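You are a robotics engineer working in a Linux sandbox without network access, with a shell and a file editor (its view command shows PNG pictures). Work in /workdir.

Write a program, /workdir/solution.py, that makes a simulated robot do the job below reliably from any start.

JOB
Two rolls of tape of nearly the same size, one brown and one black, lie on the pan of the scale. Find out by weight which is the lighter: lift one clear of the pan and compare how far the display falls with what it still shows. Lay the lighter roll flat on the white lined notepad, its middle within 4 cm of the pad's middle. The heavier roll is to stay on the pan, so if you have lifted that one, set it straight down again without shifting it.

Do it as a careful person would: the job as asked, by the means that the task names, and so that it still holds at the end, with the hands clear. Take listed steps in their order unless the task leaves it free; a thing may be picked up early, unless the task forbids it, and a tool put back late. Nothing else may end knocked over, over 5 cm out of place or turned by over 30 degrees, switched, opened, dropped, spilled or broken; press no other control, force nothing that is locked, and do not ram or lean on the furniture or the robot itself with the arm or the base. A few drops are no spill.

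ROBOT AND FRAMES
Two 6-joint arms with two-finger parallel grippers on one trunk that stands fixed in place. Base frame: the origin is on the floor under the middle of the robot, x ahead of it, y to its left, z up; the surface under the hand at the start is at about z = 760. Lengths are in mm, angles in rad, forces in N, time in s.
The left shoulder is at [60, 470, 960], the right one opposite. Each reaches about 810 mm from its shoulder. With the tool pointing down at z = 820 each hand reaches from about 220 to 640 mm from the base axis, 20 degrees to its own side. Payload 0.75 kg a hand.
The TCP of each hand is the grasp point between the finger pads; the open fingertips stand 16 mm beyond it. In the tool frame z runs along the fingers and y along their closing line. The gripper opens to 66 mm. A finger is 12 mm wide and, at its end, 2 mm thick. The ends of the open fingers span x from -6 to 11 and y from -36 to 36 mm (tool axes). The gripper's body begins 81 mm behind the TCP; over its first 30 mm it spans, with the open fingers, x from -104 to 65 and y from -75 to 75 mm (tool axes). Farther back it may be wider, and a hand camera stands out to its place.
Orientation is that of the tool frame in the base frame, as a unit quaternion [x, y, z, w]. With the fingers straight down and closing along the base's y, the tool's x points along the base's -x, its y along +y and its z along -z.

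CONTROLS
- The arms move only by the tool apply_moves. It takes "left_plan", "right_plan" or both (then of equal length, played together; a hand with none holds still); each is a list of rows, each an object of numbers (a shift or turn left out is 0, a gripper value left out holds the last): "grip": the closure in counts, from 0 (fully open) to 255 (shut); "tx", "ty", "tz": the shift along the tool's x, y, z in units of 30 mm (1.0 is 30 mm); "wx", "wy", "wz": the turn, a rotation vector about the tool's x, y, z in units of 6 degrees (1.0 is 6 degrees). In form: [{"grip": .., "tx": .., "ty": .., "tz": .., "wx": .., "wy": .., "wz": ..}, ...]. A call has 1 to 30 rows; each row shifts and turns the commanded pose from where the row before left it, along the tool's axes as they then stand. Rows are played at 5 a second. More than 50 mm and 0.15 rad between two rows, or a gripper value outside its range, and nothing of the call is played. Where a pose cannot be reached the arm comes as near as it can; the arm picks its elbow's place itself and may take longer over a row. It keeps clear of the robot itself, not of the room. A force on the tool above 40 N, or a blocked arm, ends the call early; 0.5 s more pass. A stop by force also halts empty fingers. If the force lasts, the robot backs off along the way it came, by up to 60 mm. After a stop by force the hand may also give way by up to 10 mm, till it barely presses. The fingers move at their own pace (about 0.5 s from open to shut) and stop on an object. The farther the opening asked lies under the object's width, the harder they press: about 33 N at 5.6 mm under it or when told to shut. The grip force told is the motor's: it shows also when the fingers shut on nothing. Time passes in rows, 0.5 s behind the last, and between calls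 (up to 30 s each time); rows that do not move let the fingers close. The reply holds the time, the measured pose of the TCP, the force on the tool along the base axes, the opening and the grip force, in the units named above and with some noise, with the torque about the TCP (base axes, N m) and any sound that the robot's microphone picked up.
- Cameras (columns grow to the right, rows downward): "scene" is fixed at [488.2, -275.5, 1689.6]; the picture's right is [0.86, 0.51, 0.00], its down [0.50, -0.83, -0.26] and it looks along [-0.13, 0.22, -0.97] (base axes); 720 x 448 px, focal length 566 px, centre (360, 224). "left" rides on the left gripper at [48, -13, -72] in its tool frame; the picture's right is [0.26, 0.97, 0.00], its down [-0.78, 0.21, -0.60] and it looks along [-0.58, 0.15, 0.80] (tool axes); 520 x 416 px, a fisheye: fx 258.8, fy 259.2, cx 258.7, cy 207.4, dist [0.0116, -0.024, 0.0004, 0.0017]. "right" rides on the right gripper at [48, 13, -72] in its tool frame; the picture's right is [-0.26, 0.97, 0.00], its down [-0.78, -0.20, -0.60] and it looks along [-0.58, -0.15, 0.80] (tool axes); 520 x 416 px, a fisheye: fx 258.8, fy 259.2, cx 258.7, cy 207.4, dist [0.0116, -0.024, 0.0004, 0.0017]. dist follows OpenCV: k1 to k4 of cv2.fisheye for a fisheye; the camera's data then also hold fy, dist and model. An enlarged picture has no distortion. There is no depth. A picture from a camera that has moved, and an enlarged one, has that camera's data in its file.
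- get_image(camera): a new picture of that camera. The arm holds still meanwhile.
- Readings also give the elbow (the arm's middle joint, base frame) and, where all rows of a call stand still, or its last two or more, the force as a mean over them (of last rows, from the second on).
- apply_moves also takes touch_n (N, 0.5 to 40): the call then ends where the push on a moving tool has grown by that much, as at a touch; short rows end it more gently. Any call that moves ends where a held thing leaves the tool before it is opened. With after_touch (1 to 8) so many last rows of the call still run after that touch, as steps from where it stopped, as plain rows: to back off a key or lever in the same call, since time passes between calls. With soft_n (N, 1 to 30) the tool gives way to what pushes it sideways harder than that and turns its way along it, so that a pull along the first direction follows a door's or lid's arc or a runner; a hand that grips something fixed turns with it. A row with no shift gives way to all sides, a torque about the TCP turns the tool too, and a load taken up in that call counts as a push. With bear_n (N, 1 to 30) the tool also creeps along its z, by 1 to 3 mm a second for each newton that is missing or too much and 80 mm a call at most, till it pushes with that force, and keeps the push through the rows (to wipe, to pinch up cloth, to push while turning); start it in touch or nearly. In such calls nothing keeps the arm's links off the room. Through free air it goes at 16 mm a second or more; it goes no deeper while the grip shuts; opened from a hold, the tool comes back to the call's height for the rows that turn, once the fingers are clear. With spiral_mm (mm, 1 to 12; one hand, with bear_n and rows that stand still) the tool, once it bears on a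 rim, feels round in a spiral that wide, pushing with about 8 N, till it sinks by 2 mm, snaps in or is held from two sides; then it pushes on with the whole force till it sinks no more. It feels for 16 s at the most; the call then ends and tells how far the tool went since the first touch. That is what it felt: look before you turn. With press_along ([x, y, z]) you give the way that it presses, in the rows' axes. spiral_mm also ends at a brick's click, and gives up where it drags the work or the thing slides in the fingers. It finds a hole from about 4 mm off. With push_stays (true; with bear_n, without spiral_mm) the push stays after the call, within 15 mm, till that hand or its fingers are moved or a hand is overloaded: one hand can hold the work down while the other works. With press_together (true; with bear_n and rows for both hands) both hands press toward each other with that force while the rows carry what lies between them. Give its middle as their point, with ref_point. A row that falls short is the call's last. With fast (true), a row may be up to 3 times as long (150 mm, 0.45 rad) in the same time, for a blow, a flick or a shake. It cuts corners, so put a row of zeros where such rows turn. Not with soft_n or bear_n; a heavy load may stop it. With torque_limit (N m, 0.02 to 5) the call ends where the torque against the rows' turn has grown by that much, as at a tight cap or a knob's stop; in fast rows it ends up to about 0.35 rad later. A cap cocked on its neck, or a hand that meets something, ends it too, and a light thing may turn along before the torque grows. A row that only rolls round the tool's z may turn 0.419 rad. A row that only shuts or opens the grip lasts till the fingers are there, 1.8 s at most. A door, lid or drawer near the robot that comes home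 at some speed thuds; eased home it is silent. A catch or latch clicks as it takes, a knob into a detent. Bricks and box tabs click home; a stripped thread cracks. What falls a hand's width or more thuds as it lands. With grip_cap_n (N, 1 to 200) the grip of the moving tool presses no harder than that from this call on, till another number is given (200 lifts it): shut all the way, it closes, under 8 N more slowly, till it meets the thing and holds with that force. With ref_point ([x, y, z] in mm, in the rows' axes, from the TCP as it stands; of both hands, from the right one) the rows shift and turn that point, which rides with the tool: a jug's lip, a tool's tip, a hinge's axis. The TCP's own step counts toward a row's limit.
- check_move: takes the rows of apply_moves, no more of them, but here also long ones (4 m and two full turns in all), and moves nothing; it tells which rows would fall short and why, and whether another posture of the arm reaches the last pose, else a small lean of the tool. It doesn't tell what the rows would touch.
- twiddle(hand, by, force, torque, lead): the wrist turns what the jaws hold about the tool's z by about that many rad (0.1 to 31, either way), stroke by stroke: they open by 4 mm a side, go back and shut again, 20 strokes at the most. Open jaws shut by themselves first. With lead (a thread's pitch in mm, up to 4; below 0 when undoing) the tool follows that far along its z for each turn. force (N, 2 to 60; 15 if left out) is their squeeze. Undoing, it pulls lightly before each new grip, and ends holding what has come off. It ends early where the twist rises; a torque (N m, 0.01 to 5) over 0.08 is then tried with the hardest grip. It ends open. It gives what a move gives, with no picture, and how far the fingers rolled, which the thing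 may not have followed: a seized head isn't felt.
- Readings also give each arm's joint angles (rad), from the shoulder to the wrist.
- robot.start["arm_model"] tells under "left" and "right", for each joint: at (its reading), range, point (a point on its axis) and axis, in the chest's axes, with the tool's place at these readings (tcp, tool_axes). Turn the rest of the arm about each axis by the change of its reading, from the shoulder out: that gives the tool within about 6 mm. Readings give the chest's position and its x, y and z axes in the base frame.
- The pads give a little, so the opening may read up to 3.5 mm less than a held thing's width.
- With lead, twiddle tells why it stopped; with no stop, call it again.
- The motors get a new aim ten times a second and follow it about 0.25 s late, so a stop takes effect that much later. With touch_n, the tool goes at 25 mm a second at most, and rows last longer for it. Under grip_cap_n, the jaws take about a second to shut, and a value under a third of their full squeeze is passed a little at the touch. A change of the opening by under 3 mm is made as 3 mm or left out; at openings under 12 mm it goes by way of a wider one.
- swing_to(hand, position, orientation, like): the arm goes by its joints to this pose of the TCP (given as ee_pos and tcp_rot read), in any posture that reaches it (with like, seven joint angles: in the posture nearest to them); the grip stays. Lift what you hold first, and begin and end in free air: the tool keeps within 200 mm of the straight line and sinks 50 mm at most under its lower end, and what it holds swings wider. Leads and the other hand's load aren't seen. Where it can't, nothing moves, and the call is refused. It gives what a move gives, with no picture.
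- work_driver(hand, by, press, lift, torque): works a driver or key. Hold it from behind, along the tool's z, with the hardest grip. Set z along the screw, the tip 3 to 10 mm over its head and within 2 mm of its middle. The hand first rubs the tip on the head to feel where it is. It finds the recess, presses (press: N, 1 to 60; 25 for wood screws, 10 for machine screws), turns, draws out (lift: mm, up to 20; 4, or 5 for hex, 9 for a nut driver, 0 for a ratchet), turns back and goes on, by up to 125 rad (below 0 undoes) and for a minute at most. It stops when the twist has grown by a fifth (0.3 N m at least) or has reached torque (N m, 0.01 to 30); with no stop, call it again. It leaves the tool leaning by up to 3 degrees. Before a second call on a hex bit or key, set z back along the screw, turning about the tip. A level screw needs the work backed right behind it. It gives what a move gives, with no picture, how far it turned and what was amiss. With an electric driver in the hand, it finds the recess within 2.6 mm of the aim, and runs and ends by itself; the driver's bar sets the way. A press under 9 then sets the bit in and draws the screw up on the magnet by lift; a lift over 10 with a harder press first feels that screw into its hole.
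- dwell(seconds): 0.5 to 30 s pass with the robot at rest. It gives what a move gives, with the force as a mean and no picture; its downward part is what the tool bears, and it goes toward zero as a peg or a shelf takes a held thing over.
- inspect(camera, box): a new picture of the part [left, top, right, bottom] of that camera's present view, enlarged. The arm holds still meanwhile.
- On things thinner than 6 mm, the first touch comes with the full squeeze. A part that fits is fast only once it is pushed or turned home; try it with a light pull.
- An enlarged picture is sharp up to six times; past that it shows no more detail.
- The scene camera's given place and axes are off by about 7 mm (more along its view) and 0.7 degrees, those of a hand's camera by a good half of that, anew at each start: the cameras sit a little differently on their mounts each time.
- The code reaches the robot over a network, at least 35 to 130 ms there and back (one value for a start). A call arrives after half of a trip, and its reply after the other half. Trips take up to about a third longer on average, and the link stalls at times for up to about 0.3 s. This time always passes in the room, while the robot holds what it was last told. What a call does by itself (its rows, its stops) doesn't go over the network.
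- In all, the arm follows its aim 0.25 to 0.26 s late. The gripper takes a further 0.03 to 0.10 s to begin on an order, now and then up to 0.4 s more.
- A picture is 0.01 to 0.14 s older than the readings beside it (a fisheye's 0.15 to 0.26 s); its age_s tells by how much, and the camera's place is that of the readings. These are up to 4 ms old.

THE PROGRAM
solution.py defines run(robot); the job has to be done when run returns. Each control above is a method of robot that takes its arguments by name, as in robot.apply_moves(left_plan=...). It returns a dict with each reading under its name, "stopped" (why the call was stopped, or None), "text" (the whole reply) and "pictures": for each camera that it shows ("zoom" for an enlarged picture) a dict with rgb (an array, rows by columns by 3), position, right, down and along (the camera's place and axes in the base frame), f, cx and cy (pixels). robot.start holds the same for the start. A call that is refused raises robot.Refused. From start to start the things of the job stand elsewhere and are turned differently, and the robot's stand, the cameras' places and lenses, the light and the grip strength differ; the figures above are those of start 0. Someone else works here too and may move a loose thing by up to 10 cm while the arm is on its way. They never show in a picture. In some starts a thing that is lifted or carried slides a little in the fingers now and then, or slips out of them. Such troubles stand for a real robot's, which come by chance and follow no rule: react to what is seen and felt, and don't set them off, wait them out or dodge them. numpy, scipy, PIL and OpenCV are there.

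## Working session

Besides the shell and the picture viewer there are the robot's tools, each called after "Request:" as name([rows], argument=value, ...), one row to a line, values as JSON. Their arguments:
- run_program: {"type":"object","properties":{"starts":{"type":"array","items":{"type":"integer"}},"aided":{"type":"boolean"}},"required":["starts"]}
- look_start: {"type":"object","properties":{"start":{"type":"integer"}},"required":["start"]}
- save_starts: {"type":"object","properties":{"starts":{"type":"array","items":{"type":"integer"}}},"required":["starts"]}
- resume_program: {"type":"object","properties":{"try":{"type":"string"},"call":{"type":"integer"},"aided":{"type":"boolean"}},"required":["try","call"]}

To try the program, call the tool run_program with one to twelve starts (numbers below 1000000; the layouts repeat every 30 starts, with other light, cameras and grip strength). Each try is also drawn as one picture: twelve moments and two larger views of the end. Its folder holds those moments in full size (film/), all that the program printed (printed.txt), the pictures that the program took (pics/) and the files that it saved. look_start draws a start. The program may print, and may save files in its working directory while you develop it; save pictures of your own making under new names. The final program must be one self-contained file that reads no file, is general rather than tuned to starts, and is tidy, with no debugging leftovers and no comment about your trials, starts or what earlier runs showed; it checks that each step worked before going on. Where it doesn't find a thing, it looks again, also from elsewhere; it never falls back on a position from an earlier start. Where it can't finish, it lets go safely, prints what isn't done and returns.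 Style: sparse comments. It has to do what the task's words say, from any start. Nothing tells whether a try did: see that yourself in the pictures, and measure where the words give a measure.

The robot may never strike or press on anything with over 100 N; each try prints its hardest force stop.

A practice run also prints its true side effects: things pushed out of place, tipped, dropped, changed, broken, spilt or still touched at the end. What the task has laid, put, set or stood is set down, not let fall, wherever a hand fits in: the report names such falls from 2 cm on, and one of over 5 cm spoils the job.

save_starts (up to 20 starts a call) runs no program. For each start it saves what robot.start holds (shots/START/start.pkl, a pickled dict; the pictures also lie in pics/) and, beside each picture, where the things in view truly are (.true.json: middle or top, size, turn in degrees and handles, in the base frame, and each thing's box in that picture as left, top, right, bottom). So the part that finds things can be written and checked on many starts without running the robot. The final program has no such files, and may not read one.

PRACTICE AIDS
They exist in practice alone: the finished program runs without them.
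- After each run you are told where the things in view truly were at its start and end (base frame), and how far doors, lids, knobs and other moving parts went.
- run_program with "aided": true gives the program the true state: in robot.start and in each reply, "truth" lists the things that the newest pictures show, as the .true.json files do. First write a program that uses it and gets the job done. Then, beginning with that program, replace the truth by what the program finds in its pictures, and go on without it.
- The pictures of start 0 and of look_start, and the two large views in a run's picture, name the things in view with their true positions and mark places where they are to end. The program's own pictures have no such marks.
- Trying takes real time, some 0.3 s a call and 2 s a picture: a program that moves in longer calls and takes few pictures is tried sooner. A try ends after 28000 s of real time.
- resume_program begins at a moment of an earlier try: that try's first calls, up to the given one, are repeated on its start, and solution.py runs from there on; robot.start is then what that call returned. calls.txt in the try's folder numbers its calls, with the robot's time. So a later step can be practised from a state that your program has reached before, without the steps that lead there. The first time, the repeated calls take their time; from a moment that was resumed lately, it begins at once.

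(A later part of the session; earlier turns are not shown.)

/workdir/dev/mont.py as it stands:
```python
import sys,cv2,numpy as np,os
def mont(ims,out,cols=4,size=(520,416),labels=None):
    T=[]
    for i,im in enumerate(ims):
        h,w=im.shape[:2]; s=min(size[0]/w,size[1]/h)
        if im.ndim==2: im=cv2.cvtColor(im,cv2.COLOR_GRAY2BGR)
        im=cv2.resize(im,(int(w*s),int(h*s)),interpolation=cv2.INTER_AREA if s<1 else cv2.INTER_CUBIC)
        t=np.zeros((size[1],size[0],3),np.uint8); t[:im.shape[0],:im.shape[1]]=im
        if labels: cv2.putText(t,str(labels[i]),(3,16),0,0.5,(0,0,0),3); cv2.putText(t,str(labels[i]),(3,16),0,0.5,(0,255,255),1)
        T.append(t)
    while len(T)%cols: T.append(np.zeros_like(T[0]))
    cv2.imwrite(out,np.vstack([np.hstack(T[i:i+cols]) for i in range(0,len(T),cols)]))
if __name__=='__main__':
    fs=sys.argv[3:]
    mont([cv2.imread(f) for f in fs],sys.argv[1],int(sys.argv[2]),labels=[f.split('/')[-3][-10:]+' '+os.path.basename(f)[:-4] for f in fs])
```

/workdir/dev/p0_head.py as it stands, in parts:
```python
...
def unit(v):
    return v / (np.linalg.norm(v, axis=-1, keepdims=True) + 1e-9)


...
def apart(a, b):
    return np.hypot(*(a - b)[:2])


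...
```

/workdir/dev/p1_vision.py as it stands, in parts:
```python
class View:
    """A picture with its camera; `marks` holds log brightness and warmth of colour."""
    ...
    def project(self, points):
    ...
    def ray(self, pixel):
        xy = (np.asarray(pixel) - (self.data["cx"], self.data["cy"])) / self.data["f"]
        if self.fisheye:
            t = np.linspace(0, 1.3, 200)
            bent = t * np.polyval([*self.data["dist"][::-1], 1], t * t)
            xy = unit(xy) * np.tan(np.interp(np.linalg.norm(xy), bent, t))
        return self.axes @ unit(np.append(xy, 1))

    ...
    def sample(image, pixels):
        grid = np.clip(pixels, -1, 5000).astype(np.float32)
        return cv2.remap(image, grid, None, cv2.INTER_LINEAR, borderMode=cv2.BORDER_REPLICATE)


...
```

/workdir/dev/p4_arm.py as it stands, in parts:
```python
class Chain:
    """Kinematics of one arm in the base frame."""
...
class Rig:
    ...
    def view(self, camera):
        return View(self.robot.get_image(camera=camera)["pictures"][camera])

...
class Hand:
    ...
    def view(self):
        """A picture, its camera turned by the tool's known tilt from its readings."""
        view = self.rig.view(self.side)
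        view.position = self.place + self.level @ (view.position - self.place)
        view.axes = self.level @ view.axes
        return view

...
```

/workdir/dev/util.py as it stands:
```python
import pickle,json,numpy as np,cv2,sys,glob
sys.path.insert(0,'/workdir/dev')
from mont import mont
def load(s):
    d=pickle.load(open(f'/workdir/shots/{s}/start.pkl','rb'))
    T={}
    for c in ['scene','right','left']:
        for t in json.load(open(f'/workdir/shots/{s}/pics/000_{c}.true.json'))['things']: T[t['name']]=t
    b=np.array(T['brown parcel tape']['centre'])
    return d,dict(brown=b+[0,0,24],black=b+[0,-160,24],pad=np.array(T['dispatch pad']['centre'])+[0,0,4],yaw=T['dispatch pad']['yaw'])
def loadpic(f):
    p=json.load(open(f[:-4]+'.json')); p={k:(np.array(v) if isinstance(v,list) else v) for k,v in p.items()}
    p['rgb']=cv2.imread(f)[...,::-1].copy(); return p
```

View /workdir/dev/a.png

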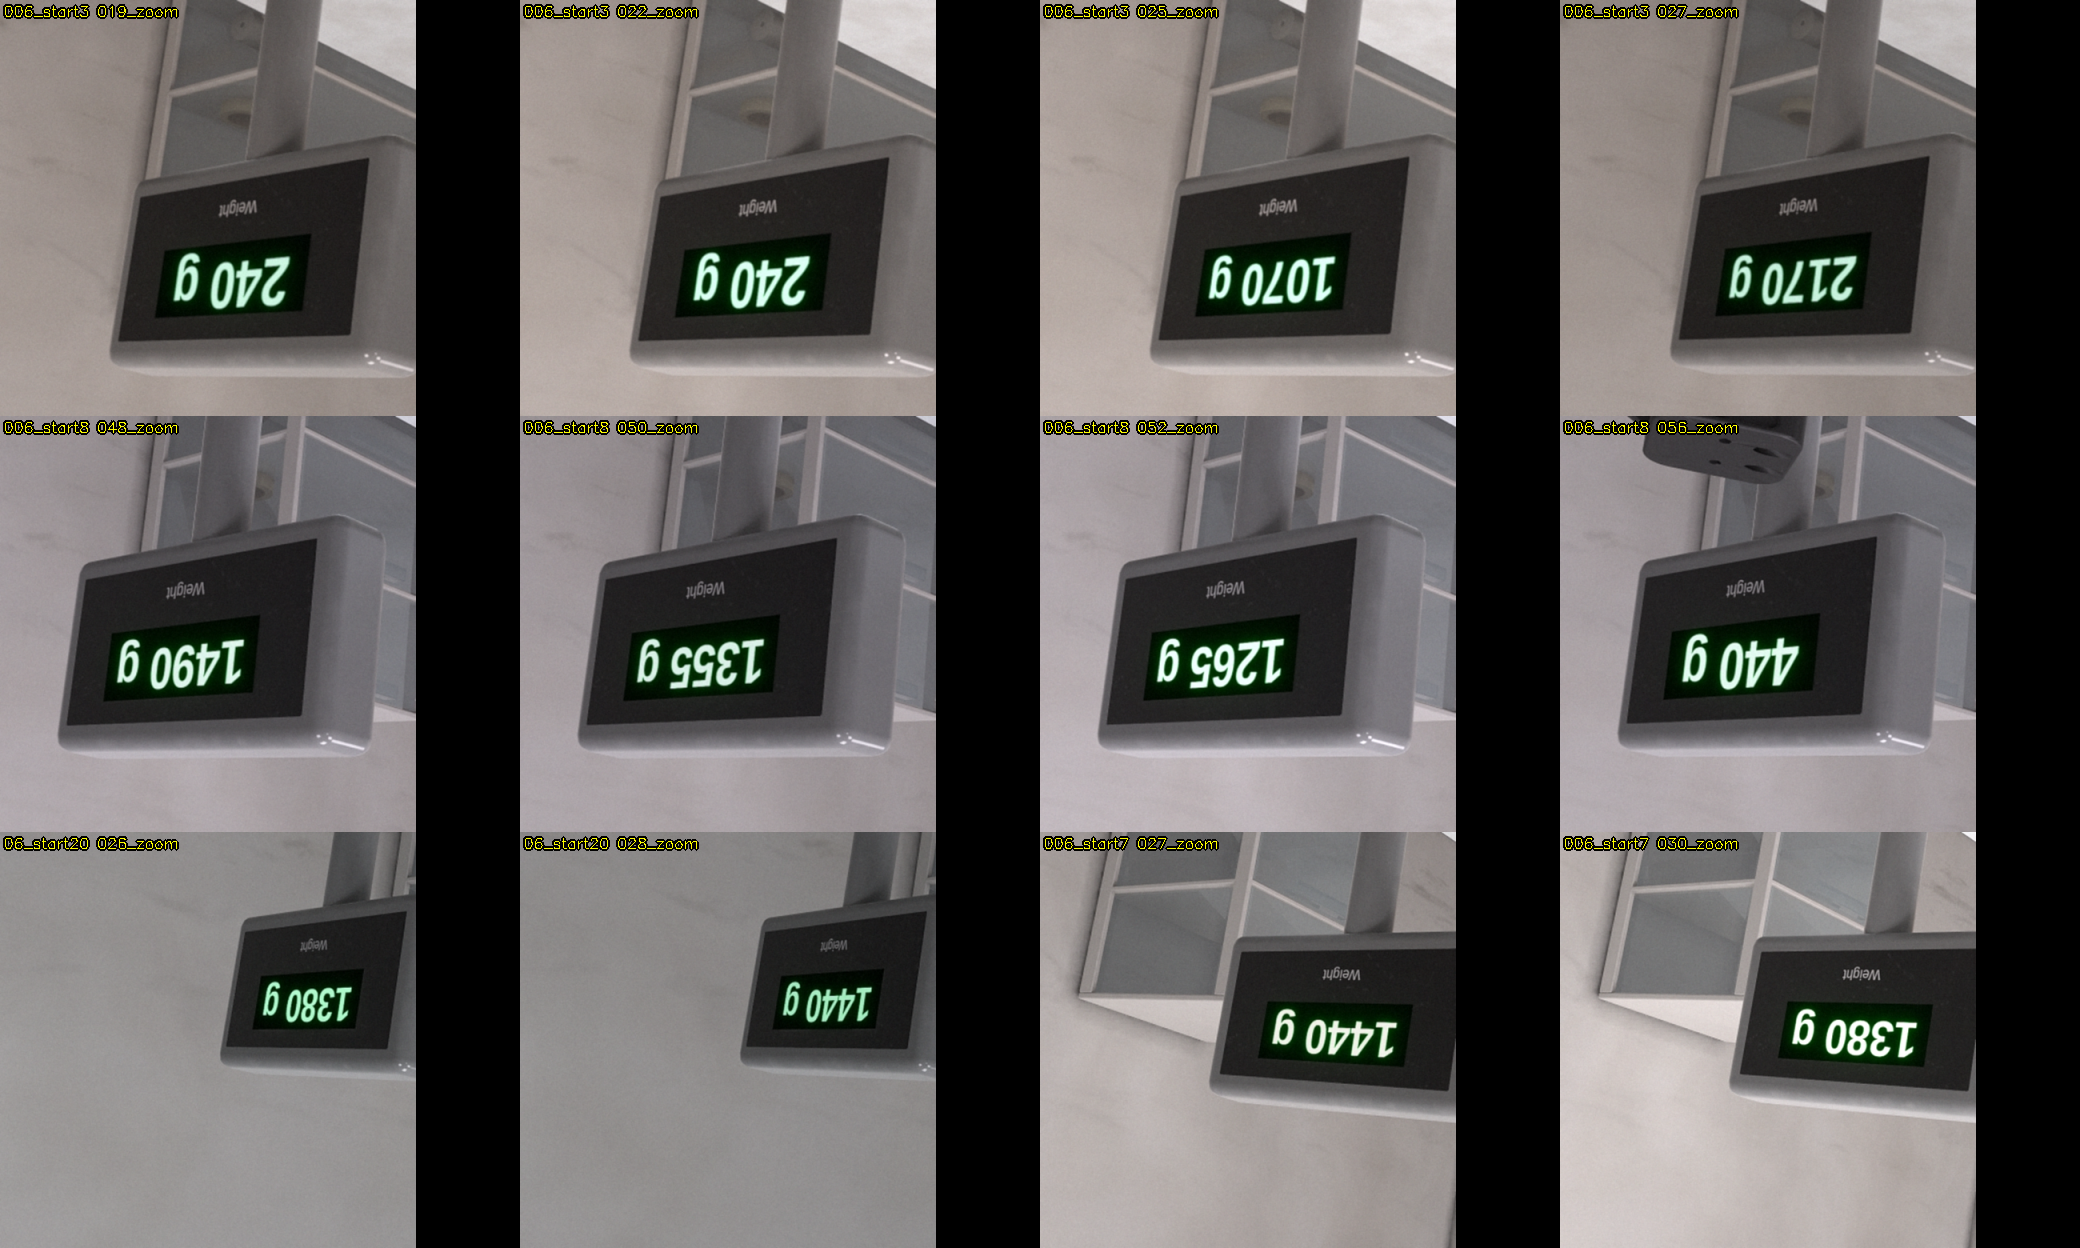

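```bash
cd /workdir; cat > dev/p3_display.py <<'EOF'
def glow_spot(view, near, within):
    """The pixel of the display's green glow, within so many pixels of `near`, or None."""
    red, green, blue = np.moveaxis(view.rgb, -1, 0)
    size = 9 * view.data["f"] / np.linalg.norm(near - view.position)
    glow = np.clip(green - np.maximum(red, blue) - 3, 0, 25) / 25
    dark = cv2.GaussianBlur((green < 0.45 * view.white).astype(np.float32), (0, 0), 2 * size)
    score = cv2.GaussianBlur(glow, (0, 0), size) * (dark > 0.3)
    pixels = np.dstack(np.indices(score.shape)[::-1])
    score *= np.linalg.norm(pixels - view.project(near), axis=2) < within
    if score.max() < 0.08:
        return None
    peak = pixels[score == score.max()][0]
    blob = (score > 0.5 * score.max()) & (np.linalg.norm(pixels - peak, axis=2) < 6 * size)
    return pixels[blob].mean(0)


def glyphs(view, near):
    """The display's lit characters from left to right, as pixel lists in an upright view."""
    spot = glow_spot(view, near, 1000)
    if spot is None:
        return []
    middle = view.position + view.ray(spot) * np.linalg.norm(near - view.position)
    y, z = np.meshgrid(np.arange(55, -55, -0.2), np.arange(22, -22, -0.2))
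    red, green, blue = np.moveaxis(
        view.sample(view.rgb, view.project(middle + np.dstack([0 * y, y, z]))), -1, 0)
    lit = green > 0.6 * np.percentile(green[60:-60, 150:-150], 97)
    glow = green - np.maximum(red, blue) > 6
    count, labels = cv2.connectedComponents(lit.astype(np.uint8), connectivity=4)
    found = []
    for label in range(1, count):
        blob = (labels == label).astype(np.uint8)
        if blob.sum() > 300 and glow[cv2.dilate(blob, np.ones((11, 11))) > lit].mean() > 0.6:
            found.append(np.argwhere(blob)[:, ::-1].astype(float))
    return sorted(found, key=lambda points: points[:, 0].mean())


def stencil(points, shear):
    """A character stretched to fill a 12 by 16 cell."""
    points = points @ [[1, 0], [shear, 1]]
    low, high = np.percentile(points, (0.2, 99.8), axis=0)
    cell = np.histogram2d(*((points - low) / (high - low)).T[::-1], (16, 12), [(0, 1)] * 2)[0]
    return cell / cell.max()
EOF
cat > dev/t5.py <<'EOF'
import sys; sys.path.insert(0,'/workdir/dev')
from util import *
exec(''.join(open(f'/workdir/dev/{p}.py').read() for p in ('p0_head','p1_vision','p3_display')))
ims=[]
import time
for s in (3,8,20,7):
    d,T=load(s); D=T['brown']+[135,-80,0]; D[2]=1125
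    for f in sorted(glob.glob(f'/workdir/runs/006_start{s}/pics/*_zoom.png'))[3::5]:
        v=View(loadpic(f)); t=time.time(); G=glyphs(v,D)
        im=np.zeros((220,550),np.uint8)
        for i,g in enumerate(G): im[g[:,1].astype(int),g[:,0].astype(int)]=255-30*(i%2)*3
        ims.append(im); print(s,len(G),[tuple(np.ptp(g,axis=0)) for g in G],round(time.time()-t,2))
    v=View(loadpic(f'/workdir/runs/006_start{s}/pics/002_left.png')); print('spot',glow_spot(v,D,80),v.project(D))
mont(ims,'/workdir/dev/a.png',3,size=(550,220))
EOF
python3 dev/t5.py
```

```text
3 5 [(np.float64(66.0), np.float64(98.0)), (np.float64(65.0), np.float64(97.0)), (np.float64(63.0), np.float64(96.0)), (np.float64(65.0), np.float64(97.0)), (np.float64(69.0), np.float64(103.0))] 0.08
3 5 [(np.float64(67.0), np.float64(98.0)), (np.float64(67.0), np.float64(98.0)), (np.float64(66.0), np.float64(98.0)), (np.float64(66.0), np.float64(97.0)), (np.float64(69.0), np.float64(104.0))] 0.07
3 5 [(np.float64(65.0), np.float64(97.0)), (np.float64(66.0), np.float64(98.0)), (np.float64(67.0), np.float64(98.0)), (np.float64(66.0), np.float64(98.0)), (np.float64(69.0), np.float64(104.0))] 0.06
spot [267.66981132 227.04716981] [266.30609962 209.11717675]
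8 5 [(np.float64(72.0), np.float64(98.0)), (np.float64(71.0), np.float64(99.0)), (np.float64(73.0), np.float64(98.0)), (np.float64(70.0), np.float64(99.0)), (np.float64(76.0), np.float64(106.0))] 0.06
8 5 [(np.float64(74.0), np.float64(99.0)), (np.float64(69.0), np.float64(99.0)), (np.float64(69.0), np.float64(99.0)), (np.float64(71.0), np.float64(98.0)), (np.float64(76.0), np.float64(105.0))] 0.06
8 5 [(np.float64(72.0), np.float64(97.0)), (np.float64(77.0), np.float64(95.0)), (np.float64(72.0), np.float64(99.0)), (np.float64(70.0), np.float64(99.0)), (np.float64(76.0), np.float64(105.0))] 0.06
spot [256.4672619  226.02678571] [266.82998461 212.45156482]
20 5 [(np.float64(59.0), np.float64(94.0)), (np.float64(62.0), np.float64(96.0)), (np.float64(62.0), np.float64(95.0)), (np.float64(60.0), np.float64(95.0)), (np.float64(64.0), np.float64(101.0))] 0.06
20 5 [(np.float64(62.0), np.float64(96.0)), (np.float64(62.0), np.float64(95.0)), (np.float64(61.0), np.float64(96.0)), (np.float64(62.0), np.float64(95.0)), (np.float64(64.0), np.float64(101.0))] 0.05
20 5 [(np.float64(59.0), np.float64(94.0)), (np.float64(60.0), np.float64(94.0)), (np.float64(62.0), np.float64(95.0)), (np.float64(62.0), np.float64(95.0)), (np.float64(64.0), np.float64(102.0))] 0.06
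spot [277.53164557 227.05063291] [263.69169328 231.42085229]
7 4 [(np.float64(61.0), np.float64(94.0)), (np.float64(144.0), np.float64(95.0)), (np.float64(62.0), np.float64(96.0)), (np.float64(65.0), np.float64(102.0))] 0.05
7 5 [(np.float64(62.0), np.float64(94.0)), (np.float64(65.0), np.float64(97.0)), (np.float64(63.0), np.float64(94.0)), (np.float64(65.0), np.float64(95.0)), (np.float64(67.0), np.float64(102.0))] 0.06
7 5 [(np.float64(61.0), np.float64(94.0)), (np.float64(65.0), np.float64(96.0)), (np.float64(62.0), np.float64(94.0)), (np.float64(64.0), np.float64(95.0)), (np.float64(66.0), np.float64(103.0))] 0.05
spot [277.42857143 226.76071429] [265.40984454 223.29600668]
```

View /workdir/dev/a.png

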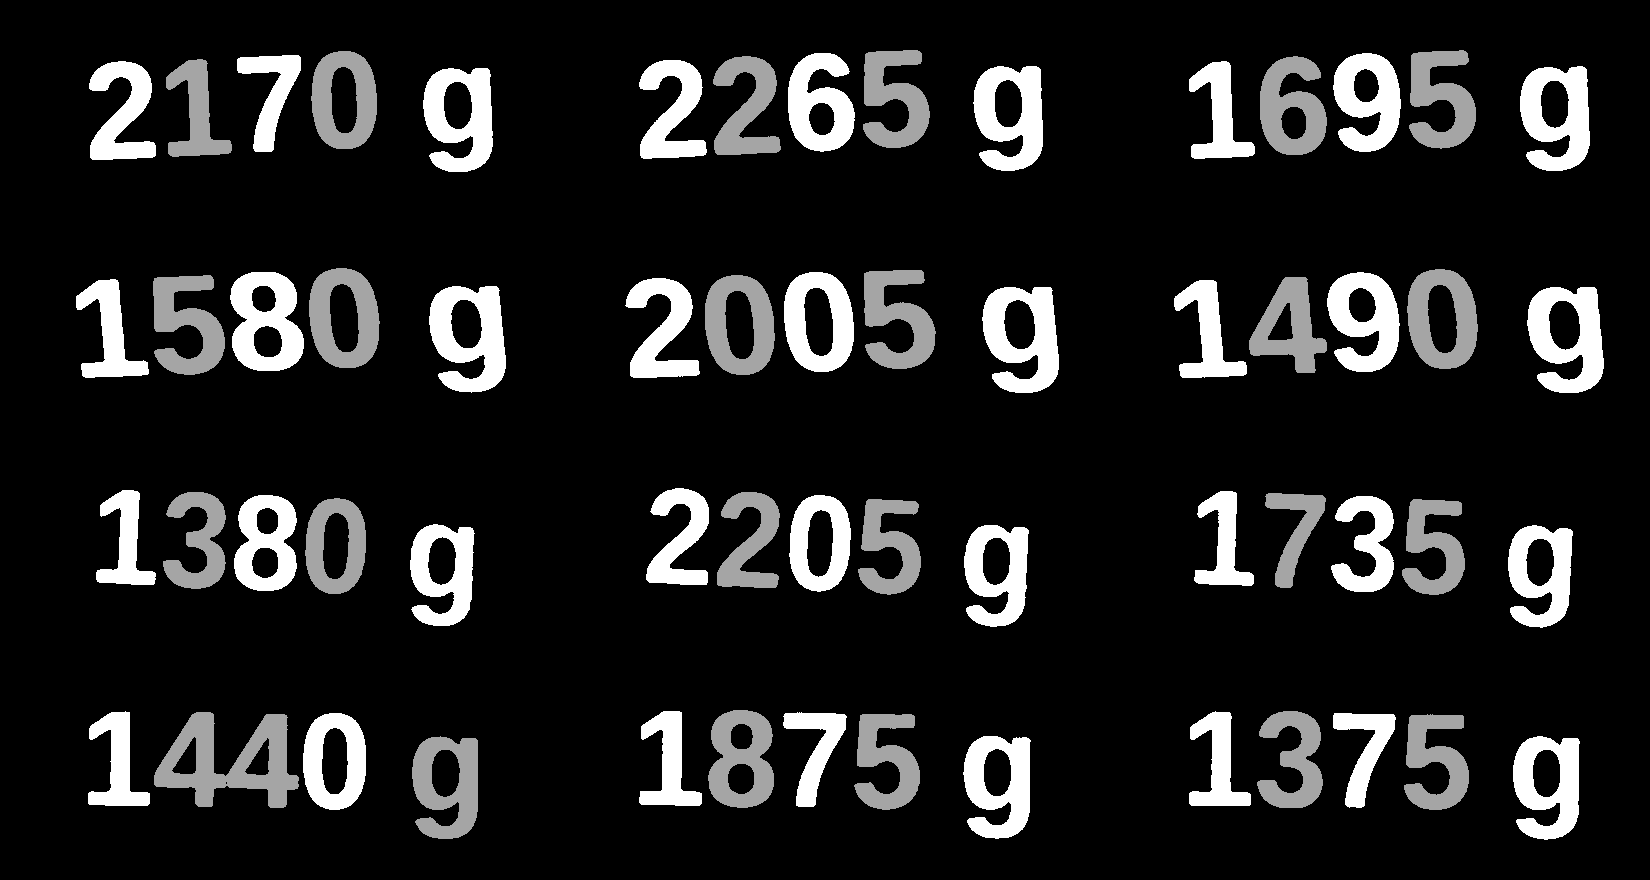

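```bash
cd /workdir; cat > dev/p3_display.py <<'EOF'
def glow_spot(view, near, within):
    """The pixel of the display's green glow, within so many pixels of `near`, or None."""
    red, green, blue = np.moveaxis(view.rgb, -1, 0)
    size = 9 * view.data["f"] / np.linalg.norm(near - view.position)
    glow = np.clip(green - np.maximum(red, blue) - 3, 0, 25) / 25
    dark = cv2.GaussianBlur((green < 0.45 * view.white).astype(np.float32), (0, 0), 2 * size)
    score = cv2.GaussianBlur(glow, (0, 0), size) * (dark > 0.3)
    pixels = np.dstack(np.indices(score.shape)[::-1])
    score *= np.linalg.norm(pixels - view.project(near), axis=2) < within
    if score.max() < 0.08:
        return None
    peak = pixels[score == score.max()][0]
    blob = (score > 0.5 * score.max()) & (np.linalg.norm(pixels - peak, axis=2) < 6 * size)
    return pixels[blob].mean(0)


def glyphs(view, near):
    """The display's lit characters from left to right, as pixel lists in an upright view."""
    spot = glow_spot(view, near, np.inf)
    if spot is None:
        return []
    middle = view.position + view.ray(spot) * np.linalg.norm(near - view.position)
    y, z = np.meshgrid(np.arange(65, -65, -0.2), np.arange(24, -24, -0.2))
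    red, green, blue = np.moveaxis(
        view.sample(view.rgb, view.project(middle + np.dstack([0 * y, y, z]))), -1, 0)
    lit = green > 0.65 * np.percentile(green[60:-60, 170:-170], 97)
    glow = green - np.maximum(red, blue) > 5
    count, labels = cv2.connectedComponents(lit.astype(np.uint8), connectivity=4)
    found = []
    for label in range(1, count):
        blob = (labels == label).astype(np.uint8)
        if blob.sum() < 500 or glow[cv2.dilate(blob, np.ones((15, 15))) > lit].mean() < 0.6:
            continue
        points = np.argwhere(blob)[:, ::-1].astype(float)
        width, height = np.ptp(points, axis=0) + 1
        joined = max(1, round(width / height / 0.72))
        part = (points[:, 0] - points[:, 0].min()) * joined // width
        found += [points[part == k] for k in range(joined)]
    return sorted(found, key=lambda points: points[:, 0].mean())


def stencil(points):
    """A character stretched to fill a cell of 12 by 16."""
    low, high = np.percentile(points, (0.2, 99.8), axis=0)
    return np.histogram2d(*((points - low) / (high - low)).T[::-1], (16, 12), [(0, 1)] * 2)[0]


def signature(cell):
    cell = cv2.GaussianBlur(cell.astype(np.float32), (0, 0), 0.6, borderType=cv2.BORDER_CONSTANT)
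    return unit(cell.ravel() - cell.mean())


def read_grams(view, near):
    """The number on the display, or None unless it reads clearly as digits and a "g"."""
    found = glyphs(view, near)
    if not 2 <= len(found) <= 5:
        return None
    known = np.array([signature(np.unpackbits(np.frombuffer(bytes.fromhex(bits), np.uint8))
                                .reshape(16, 12)) for bits in FONT.values()])
    slants = np.linspace(-0.15, 0.15, 5)
    matches = max((np.array([known @ signature(stencil(points @ [[1, a], [b, 1]])) for points in found])
                   for a in slants for b in slants), key=lambda m: m.max(1).sum())
    text = "".join(list(FONT)[k] for k in matches.argmax(1))
    second, best = np.sort(matches, axis=1)[:, -2:].T
    clear = best.min() > 0.8 and (best - second).min() > 0.04
    return int(text[:-1]) if clear and text[:-1].isdigit() and text[-1] == "g" else None
EOF
cat > dev/t5.py <<'EOF'
import sys; sys.path.insert(0,'/workdir/dev')
from util import *
exec(''.join(open(f'/workdir/dev/{p}.py').read() for p in ('p0_head','p1_vision','p3_display')))
lab={3:[240,240,1070,2170,1995,1995,2070,2075,2265,2385,2190,1855,1670,1695,1600,1410,440],8:[240,240,240,1580,1510,1620,2005,1860,2005,2265,1945,1740,1720,1490,1355,1265,440]}
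S={}
for s in (3,8):
    d,T=load(s); D=T['brown']+[135,-80,0]; D[2]=1125
    for f,l in zip(sorted(glob.glob(f'/workdir/runs/006_start{s}/pics/*_zoom.png')),lab[s]):
        G=glyphs(View(loadpic(f)),D); t=f'{l}g'
        assert len(G)==len(t),(f,len(G),t)
        c=np.array([(g.min(0)+g.max(0))/2 for g in G[:-1]]); a=np.polyfit(c[:,0],c[:,1],1)[0]
        R=np.array([[1,-a],[a,1]])
        for ch,g in zip(t,G):
            c=stencil(g@R); S.setdefault(ch,[]).append(np.clip(c/np.percentile(c[c>0],75),0,1))
FONT={}
ims=[]
for ch in '0123456789g':
    m=np.mean(S[ch],0)>0.5; FONT[ch]=np.packbits(m.ravel()).tobytes().hex(); ims.append(cv2.resize((m*255).astype(np.uint8),(120,160),interpolation=0)); print(ch,len(S[ch]))
mont(ims,'/workdir/dev/a.png',11,size=(130,160))
open('/workdir/dev/p0_font.py','w').write('FONT = {\n'+''.join(f'    "{k}": "{v}",\n' for k,v in FONT.items())+'}\n')
import time
src=open('/workdir/dev/p3_display.py').read().replace('    clear = best','    print(text,best.min().round(2),(best-second).min().round(2),end=" | ")\n    clear = best')
exec(src)
for s in (3,8,20,7):
    d,T=load(s); D=T['brown']+[135,-80,0]; D[2]=1125
    t=time.time(); print('\n',s,[read_grams(View(loadpic(f)),D) for f in sorted(glob.glob(f'/workdir/runs/006_start{s}/pics/*_zoom.png'))],(time.time()-t)/17)
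d,T=load(0); D=T['brown']+[135,-80,0]; D[2]=1125
print([(f[-12:-9],read_grams(View(loadpic(f)),D)) for f in sorted(glob.glob(f'/workdir/runs/004_start0/pics/*_zoom.png'))])
EOF
python3 dev/t5.py; cat dev/p0_font.py
```

```text
0 29
1 22
2 19
3 2
4 13
5 17
6 8
7 7
8 4
9 8
g 34
240g 0.96 0.26 | 240g 0.96 0.25 | 1070g 0.96 0.23 | 2170g 0.96 0.26 | 1995g 0.96 0.23 | 1995g 0.96 0.2 | 2070g 0.95 0.26 | 2075g 0.96 0.26 | 2265g 0.96 0.23 | 2385g 0.96 0.21 | 2190g 0.96 0.21 | 1855g 0.96 0.21 | 1670g 0.96 0.23 | 1695g 0.96 0.22 | 1600g 0.96 0.22 | 1410g 0.96 0.25 | 440g 0.96 0.25 | 
 3 [240, 240, 1070, 2170, 1995, 1995, 2070, 2075, 2265, 2385, 2190, 1855, 1670, 1695, 1600, 1410, 440] 0.1441345355089973
240g 0.96 0.26 | 240g 0.97 0.25 | 240g 0.96 0.27 | 1580g 0.96 0.22 | 1510g 0.96 0.26 | 1620g 0.97 0.23 | 2005g 0.97 0.26 | 1860g 0.97 0.22 | 2005g 0.97 0.26 | 2265g 0.97 0.23 | 1945g 0.96 0.24 | 1740g 0.97 0.26 | 1720g 0.97 0.25 | 1490g 0.97 0.23 | 1355g 0.96 0.26 | 1265g 0.97 0.23 | 440g 0.97 0.26 | 
 8 [240, 240, 240, 1580, 1510, 1620, 2005, 1860, 2005, 2265, 1945, 1740, 1720, 1490, 1355, 1265, 440] 0.14742252405952005
240g 0.96 0.26 | 240g 0.96 0.26 | 240g 0.96 0.26 | 1380g 0.95 0.21 | 1440g 0.96 0.26 | 1685g 0.96 0.21 | 1865g 0.96 0.21 | 2055g 0.96 0.26 | 2205g 0.96 0.26 | 2570g 0.95 0.26 | 2505g 0.95 0.26 | 2075g 0.96 0.26 | 2055g 0.95 0.26 | 1735g 0.96 0.28 | 1660g 0.95 0.23 | 1515g 0.96 0.28 | 440g 0.96 0.26 | 
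 20 [240, 240, 240, 1380, 1440, 1685, 1865, 2055, 2205, 2570, 2505, 2075, 2055, 1735, 1660, 1515, 440] 0.13990212889278636
240g 0.94 0.27 | 240g 0.95 0.27 | 240g 0.94 0.26 | 1440g 0.95 0.26 | 1380g 0.96 0.22 | 1785g 0.95 0.22 | 1640g 0.95 0.24 | 2025g 0.95 0.24 | 1875g 0.95 0.23 | 2025g 0.94 0.24 | 1900g 0.96 0.21 | 1655g 0.95 0.23 | 1590g 0.95 0.22 | 1375g 0.95 0.26 | 1250g 0.95 0.26 | 1055g 0.95 0.25 | 440g 0.96 0.25 | 
 7 [240, 240, 240, 1440, 1380, 1785, 1640, 2025, 1875, 2025, 1900, 1655, 1590, 1375, 1250, 1055, 440] 0.14149796261506922
440g 0.96 0.22 | 1010g 0.94 0.18 | 450g 0.94 0.19 | 400g 0.96 0.23 | 240g 0.96 0.23 | 475g 0.96 0.25 | 440g 0.95 0.22 | 440g 0.96 0.23 | [('007', 440), ('020', 1010), ('025', 450), ('026', 400), ('028', 240), ('030', 475), ('034', 440), ('036', 440)]
FONT = {
    "0": "1f83fc7bef0ef0ff0ff0ff0ff0ff0ff0ff0f70e7de3fc1f8",
    "1": "1f03f0ff0ef08f00f00f00f00f00f00f00f00f00f8ffffff",
    "2": "1f87fcfbef0f60f00e01e03c0780f03e07c0780fffffffff",
    "3": "1f87fef9ef0e00e00e07e0f80fc01e00f607f0ffff7fe1fc",
    "4": "03c07c07c0fc1dc19c39c31c71ce1cfffffffff01c01c01c",
    "5": "ffeffef00f00f00f70ffcffef1f00f00f00ff0ffbe7fe1f8",
    "6": "1f83fc7de70ef00e00ffcffef9ff0ff07f0f70f7df3fe1f8",
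    "7": "fffffffff00e01e01c0380780700f00e01e01e01e01c01c0",
    "8": "3f87fef9ef0ff0f70e7fe3fc7fef0ff0ff07f0ff9f7fe1fc",
    "9": "1f87fcfbef0ef0ff0ff0ff1f7ff3ff00f00f70e7be7fc3f8",
    "g": "3e77fff1ff0ff0fe07f07f0ff0f7ff3ff00700f78f7fe1f8",
}
```

View /workdir/dev/a.png

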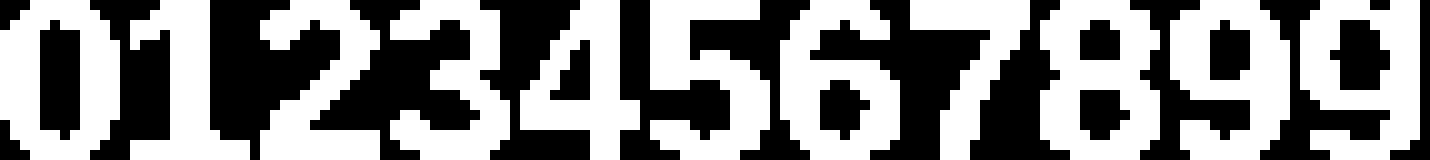

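```bash
cd /workdir; cat > dev/t6.py <<'EOF'
import sys; sys.path.insert(0,'/workdir/dev')
from util import *
exec(''.join(open(f'/workdir/dev/{p}.py').read() for p in ('p0_head','p1_vision','p4_arm')))
np.set_printoptions(precision=2,suppress=True,linewidth=200)
d,T=load(0)
for side in ('right','left'):
    c=Chain(d,side); print(side); print(c.zero); print(c.limits.T); print(c.points); print(c.pivots)
for s in range(30):
    d,T=load(s); M=T['brown']-[0,80,0]
    print(s,'M',M[:2].round(),'pad',T['pad'][:2].round(),'rel',(T['pad']-M)[:2].round(),'yaw',T['yaw'],'dR',round(apart(T['pad'],np.array([60,-470,0]))),'dL',round(apart(T['pad'],np.array([60,470,0]))),'L',d['left_ee_pos'],'R',d['right_ee_pos'])
EOF
python3 dev/t6.py; cat runs/006_start3/printed.txt | cut -c1-220; ls runs/006_start3 runs/006_start3/film
```

```text
right
[ 0.51 -0.01  1.57 -0.    1.6   0.51]
[[-3.05 -1.82  0.03 -3.05 -1.83 -3.05]
 [ 3.05  1.22  3.11  3.05  2.2   3.05]]
[[  60.01 -470.01  911.9 ]
 [  60.01 -470.01  959.9 ]
 [ 108.71 -442.72 1260.6 ]
 [ 283.13 -345.06 1264.  ]
 [ 370.44 -296.17 1265.6 ]
 [ 369.34 -296.77 1160.9 ]]
[[ 0.    0.    1.  ]
 [-0.49  0.87  0.  ]
 [-0.49  0.87  0.  ]
 [ 0.87  0.49  0.02]
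 [-0.49  0.87 -0.  ]
 [-0.01 -0.01 -1.  ]]
left
[1.09 0.51 0.82 0.   1.82 1.08]
[[-3.05 -1.82  0.03 -3.05 -1.83 -3.05]
 [ 3.05  1.22  3.11  3.05  2.2   3.05]]
[[  60.19  469.99  911.8 ]
 [  60.19  469.99  959.9 ]
 [ 152.96  294.07 1192.3 ]
 [ 243.52  122.25 1239.7 ]
 [ 288.91   36.34 1263.4 ]
 [ 288.21   37.64 1158.7 ]]
[[ 0.    0.   -1.  ]
 [ 0.88  0.47  0.  ]
 [ 0.88  0.47  0.  ]
 [-0.45  0.86 -0.24]
 [ 0.88  0.47 -0.  ]
 [ 0.01 -0.01  1.  ]]
0 M [ 540. -283.] pad [411. -22.] rel [-129.  261.] yaw -89.0 dR 569 dL 604 L [287.5, 38.8, 1063.9] R [368.4, -297.2, 1066.1]
1 M [ 540. -406.] pad [414. -32.] rel [-126.  374.] yaw -167.0 dR 563 dL 614 L [290.0, 18.4, 1063.2] R [303.2, -337.2, 1150.9]
2 M [ 490. -401.] pad [440. -38.] rel [-50. 363.] yaw 79.0 dR 575 dL 634 L [396.5, 470.1, 1100.5] R [371.8, -328.4, 1105.0]
3 M [ 440. -180.] pad [310. 110.] rel [-130.  290.] yaw -90.0 dR 632 dL 438 L [259.2, 131.1, 1122.1] R [316.3, -159.9, 1065.6]
4 M [ 490. -302.] pad [371. -18.] rel [-119.  284.] yaw 144.0 dR 549 dL 579 L [288.7, 27.1, 1063.6] R [314.3, -276.5, 1156.5]
5 M [ 490. -295.] pad [340. -15.] rel [-150.  280.] yaw 140.0 dR 534 dL 560 L [287.9, 35.5, 1063.5] R [291.3, -202.2, 1139.0]
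6 M [ 540. -266.] pad [352.  -9.] rel [-188.  257.] yaw 177.0 dR 546 dL 561 L [278.5, 82.2, 1064.8] R [284.7, -211.8, 1153.4]
7 M [ 590. -247.] pad [429.  20.] rel [-161.  267.] yaw 19.0 dR 613 dL 582 L [277.2, 87.3, 1064.5] R [353.2, -224.0, 1065.3]
8 M [ 440. -300.] pad [319. -26.] rel [-121.  274.] yaw -42.0 dR 514 dL 560 L [286.2, 49.0, 1064.2] R [311.7, -328.8, 1120.5]
9 M [ 490. -298.] pad [347. -34.] rel [-143.  264.] yaw 106.0 dR 522 dL 580 L [286.0, 50.7, 1063.9] R [277.6, -220.1, 1158.5]
10 M [ 490. -376.] pad [414. -55.] rel [-76. 321.] yaw 20.0 dR 545 dL 633 L [289.7, 18.5, 1063.2] R [312.5, -278.7, 1170.8]
11 M [ 490. -227.] pad [346.  54.] rel [-144.  281.] yaw -114.0 dR 597 dL 505 L [280.9, 74.8, 1086.7] R [359.1, -214.1, 1065.4]
12 M [ 490. -403.] pad [ 333. -112.] rel [-157.  291.] yaw -156.0 dR 450 dL 643 L [396.4, 470.2, 1087.1] R [280.2, -357.0, 1090.3]
13 M [ 440. -149.] pad [310. 141.] rel [-130.  290.] yaw -90.0 dR 660 dL 413 L [357.4, 216.5, 1065.4] R [284.0, -62.0, 1098.7]
14 M [ 490. -236.] pad [335.  52.] rel [-155.  288.] yaw 129.0 dR 590 dL 500 L [279.5, 79.1, 1064.9] R [314.4, -164.1, 1118.2]
15 M [ 440. -240.] pad [310.  50.] rel [-130.  290.] yaw -90.0 dR 577 dL 489 L [286.8, 45.8, 1063.3] R [311.2, -169.0, 1115.3]
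16 M [ 440. -217.] pad [310.  73.] rel [-130.  290.] yaw -90.0 dR 598 dL 469 L [273.1, 99.3, 1104.6] R [359.7, -213.0, 1065.2]
17 M [ 540. -203.] pad [410.  87.] rel [-130.  290.] yaw -90.0 dR 658 dL 519 L [267.1, 114.1, 1065.2] R [317.3, -727.6, 1051.9]
18 M [ 440. -189.] pad [310. 101.] rel [-130.  290.] yaw -90.0 dR 623 dL 446 L [275.0, 92.5, 1064.4] R [324.3, -720.4, 1052.8]
19 M [ 490. -217.] pad [374.  48.] rel [-116.  265.] yaw -137.0 dR 606 dL 526 L [278.3, 82.2, 1064.9] R [293.4, -198.5, 1131.3]
20 M [ 490. -457.] pad [326. -98.] rel [-164.  359.] yaw -113.0 dR 457 dL 627 L [396.9, 470.3, 1109.7] R [308.2, -423.9, 1113.9]
21 M [ 490. -192.] pad [323.  54.] rel [-167.  246.] yaw -76.0 dR 586 dL 492 L [277.5, 86.4, 1099.3] R [321.0, -148.9, 1064.3]
22 M [ 490. -144.] pad [360. 146.] rel [-130.  290.] yaw -90.0 dR 685 dL 442 L [393.8, 263.4, 1065.2] R [271.0, -103.9, 1064.9]
23 M [ 540. -156.] pad [410. 134.] rel [-130.  290.] yaw -90.0 dR 698 dL 485 L [269.0, 109.2, 1065.2] R [342.1, -701.1, 1051.4]
24 M [ 440. -238.] pad [256.  60.] rel [-184.  298.] yaw -170.0 dR 565 dL 454 L [277.4, 86.5, 1064.1] R [307.1, -176.3, 1090.0]
25 M [ 490. -372.] pad [367.  56.] rel [-123.  428.] yaw 108.0 dR 609 dL 515 L [288.7, 27.0, 1063.4] R [366.3, -321.3, 1112.3]
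26 M [ 490. -378.] pad [414. -87.] rel [-76. 291.] yaw -78.0 dR 522 dL 660 L [396.6, 469.7, 1123.9] R [318.5, -362.7, 1128.8]
27 M [ 490. -133.] pad [360. 157.] rel [-130.  290.] yaw -90.0 dR 695 dL 434 L [260.8, 127.2, 1091.5] R [354.8, -683.6, 1052.6]
28 M [ 440. -207.] pad [314.  55.] rel [-126.  262.] yaw 91.0 dR 583 dL 487 L [270.4, 105.1, 1064.5] R [262.4, -123.8, 1107.8]
29 M [ 440. -418.] pad [327. -24.] rel [-113.  394.] yaw 13.0 dR 520 dL 562 L [396.3, 469.5, 1097.2] R [415.2, -409.4, 1102.4]
  t3.5 l to [ 270.  160. 1220.] err [-2.8  4.8  6.3] [-0.8 -0.7 -0.1] F [5.2, -9.2, 9.6] w 66.0 0.0 brown [440, -100, 889] 0 duct  [440, -260, 889] 0 dispa [310, 110, 764] 0
  t6.7 r to [ 372.1 -101.9 1019. ] err [-2.5 -1.   1.2] [ 0.4  0.  -0.1] F [9.9, 13.7, 3.6] w 66.0 0.0 brown [440, -100, 889] 0 duct  [440, -260, 889] 0 dispa [310, 110, 764] 0
seen [449.5 -93.5 912.2] [442.7 -91.  907.7] [1.3 3.5 0. ] 0.8290270767381024
  t9.5 r to [410.6 -58.  948.7] err [-0.1  1.3  4.7] [ 0.4 -0.2 -0.1] F [-9.3, -13.4, -0.7] w 50.0 0.1 brown [440, -100, 889] 0 duct  [440, -260, 889] 0 dispa [310, 110, 764] 0
  t10.4 r to [410.6 -58.  948.7] err [-0.8  1.  -1. ] [ 0.1  0.  -0. ] F [0.6, 2.5, 6.4] w 50.0 0.0 brown [440, -100, 889] 0 duct  [440, -260, 889] 0 dispa [310, 110, 764] 0
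seen [441.4 -91.3 908.3] [441.7 -91.  908.4] [1.6 3.  0. ] 0.8609784701013641
  t11.5 r to [409.6 -58.1 949.4] err [-0.5  0.6 -0.8] [-0.1  0.   0. ] F [-10.5, -12.8, -3.0] w 50.0 0.1 brown [440, -100, 889] 0 duct  [440, -260, 889] 0 dispa [310, 110, 764] 0
seen [442.2 -90.6 910.1] [442.2 -90.6 910.1] [1.6 3.1 0. ] 0.8678453656950668
  t14.6 r to [410.1 -57.6 896.1] err [-0.3  0.  -0.2] [0.  0.1 0.2] F [1.0, 2.9, 6.9] w 50.0 0.1 brown [440, -100, 889] 0 duct  [440, -260, 889] 0 dispa [310, 110, 764] 0
  t15.6 r to [410.1 -57.6 896.1] err [ 1.1 -1.2 -1.1] [-0.2 -0.2 -0.1] F [0.8, 0.1, 6.3] w 50.0 0.0 brown [440, -100, 889] 0 duct  [440, -260, 889] 0 dispa [310, 110, 764] 0
19.0 brown [438, -104, 890] 1 duct  [440, -260, 889] 0 dispa [310, 110, 764] 0
  t18.4 r to [411.4 -58.9 919.9] err [-1.5 -0.2 -4.7] [-0.3  0.4 -0.3] F [-0.1, 0.6, -12.0] w 17.7 28.8 brown [439, -102, 910] 5 duct  [440, -260, 889] 0 dispa [310, 110, 764] 0
brown [439, -101, 912] 5 duct  [440, -260, 889] 0 dispa [310, 110, 764] 0
  t21.5 r to [411.4 -58.9 897.9] err [0.1 0.6 1.1] [ 0.1 -0.1 -0.1] F [4.0, 5.8, 10.7] w 17.7 28.8 brown [441, -102, 894] 5 duct  [440, -260, 889] 0 dispa [310, 110, 764] 0
  t22.9 r to [411.4 -58.9 890.9] err [1.3 1.5 8.1] [ 0.8 -1.   0.2] F [5.2, 8.7, 16.8] w 17.7 28.8 brown [442, -101, 895] 6 duct  [440, -260, 889] 0 dispa [310, 110, 764] 0
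[413.2 -57.  899.2] [-1.7, 1.5, 16.7]
[413.2 -57.  899.2] [-1.9, -0.8, 17.3]
[413.2 -56.8 899.1] [-1.3, 0.5, 19.3]
[413.7 -56.3 899.3] [-1.4, 1.8, 19.6]
[414.1 -56.  899.7] [-0.4, 2.7, 22.3]
[414.2 -56.  899.6] [-4.7, -4.2, 18.0]
[414.2 -56.  899.6] [-5.0, -5.3, 14.0]
[414.1 -56.  899.6] [-4.5, -4.8, 10.7]
[413.9 -56.5 899.4] [-5.2, -4.9, 8.3]
[413.7 -56.9 899.2] [-3.2, -1.9, 7.9]
[413.4 -58.  898.7] [-0.8, -0.7, 7.8]
[412.8 -59.  898.3] [-3.3, -2.2, 4.3]
  t35.7 r to [411.4 -58.9 964.9] err [-0.1  1.3  1. ] [0.1 0.4 0.2] F [0.4, 1.1, -8.3] w 49.6 0.0 brown [443, -102, 889] 0 duct  [440, -260, 889] 0 dispa [310, 110, 764] 0
runs/006_start3:
calls.txt
film
film.png
pics
printed.txt
solution.py

runs/006_start3/film:
00_0s.png
01_7s.png
02_7s.png
03_15s.png
04_15s.png
05_20s.png
06_20s.png
07_26s.png
08_26s.png
09_31s.png
10_31s.png
11_36s.png
```

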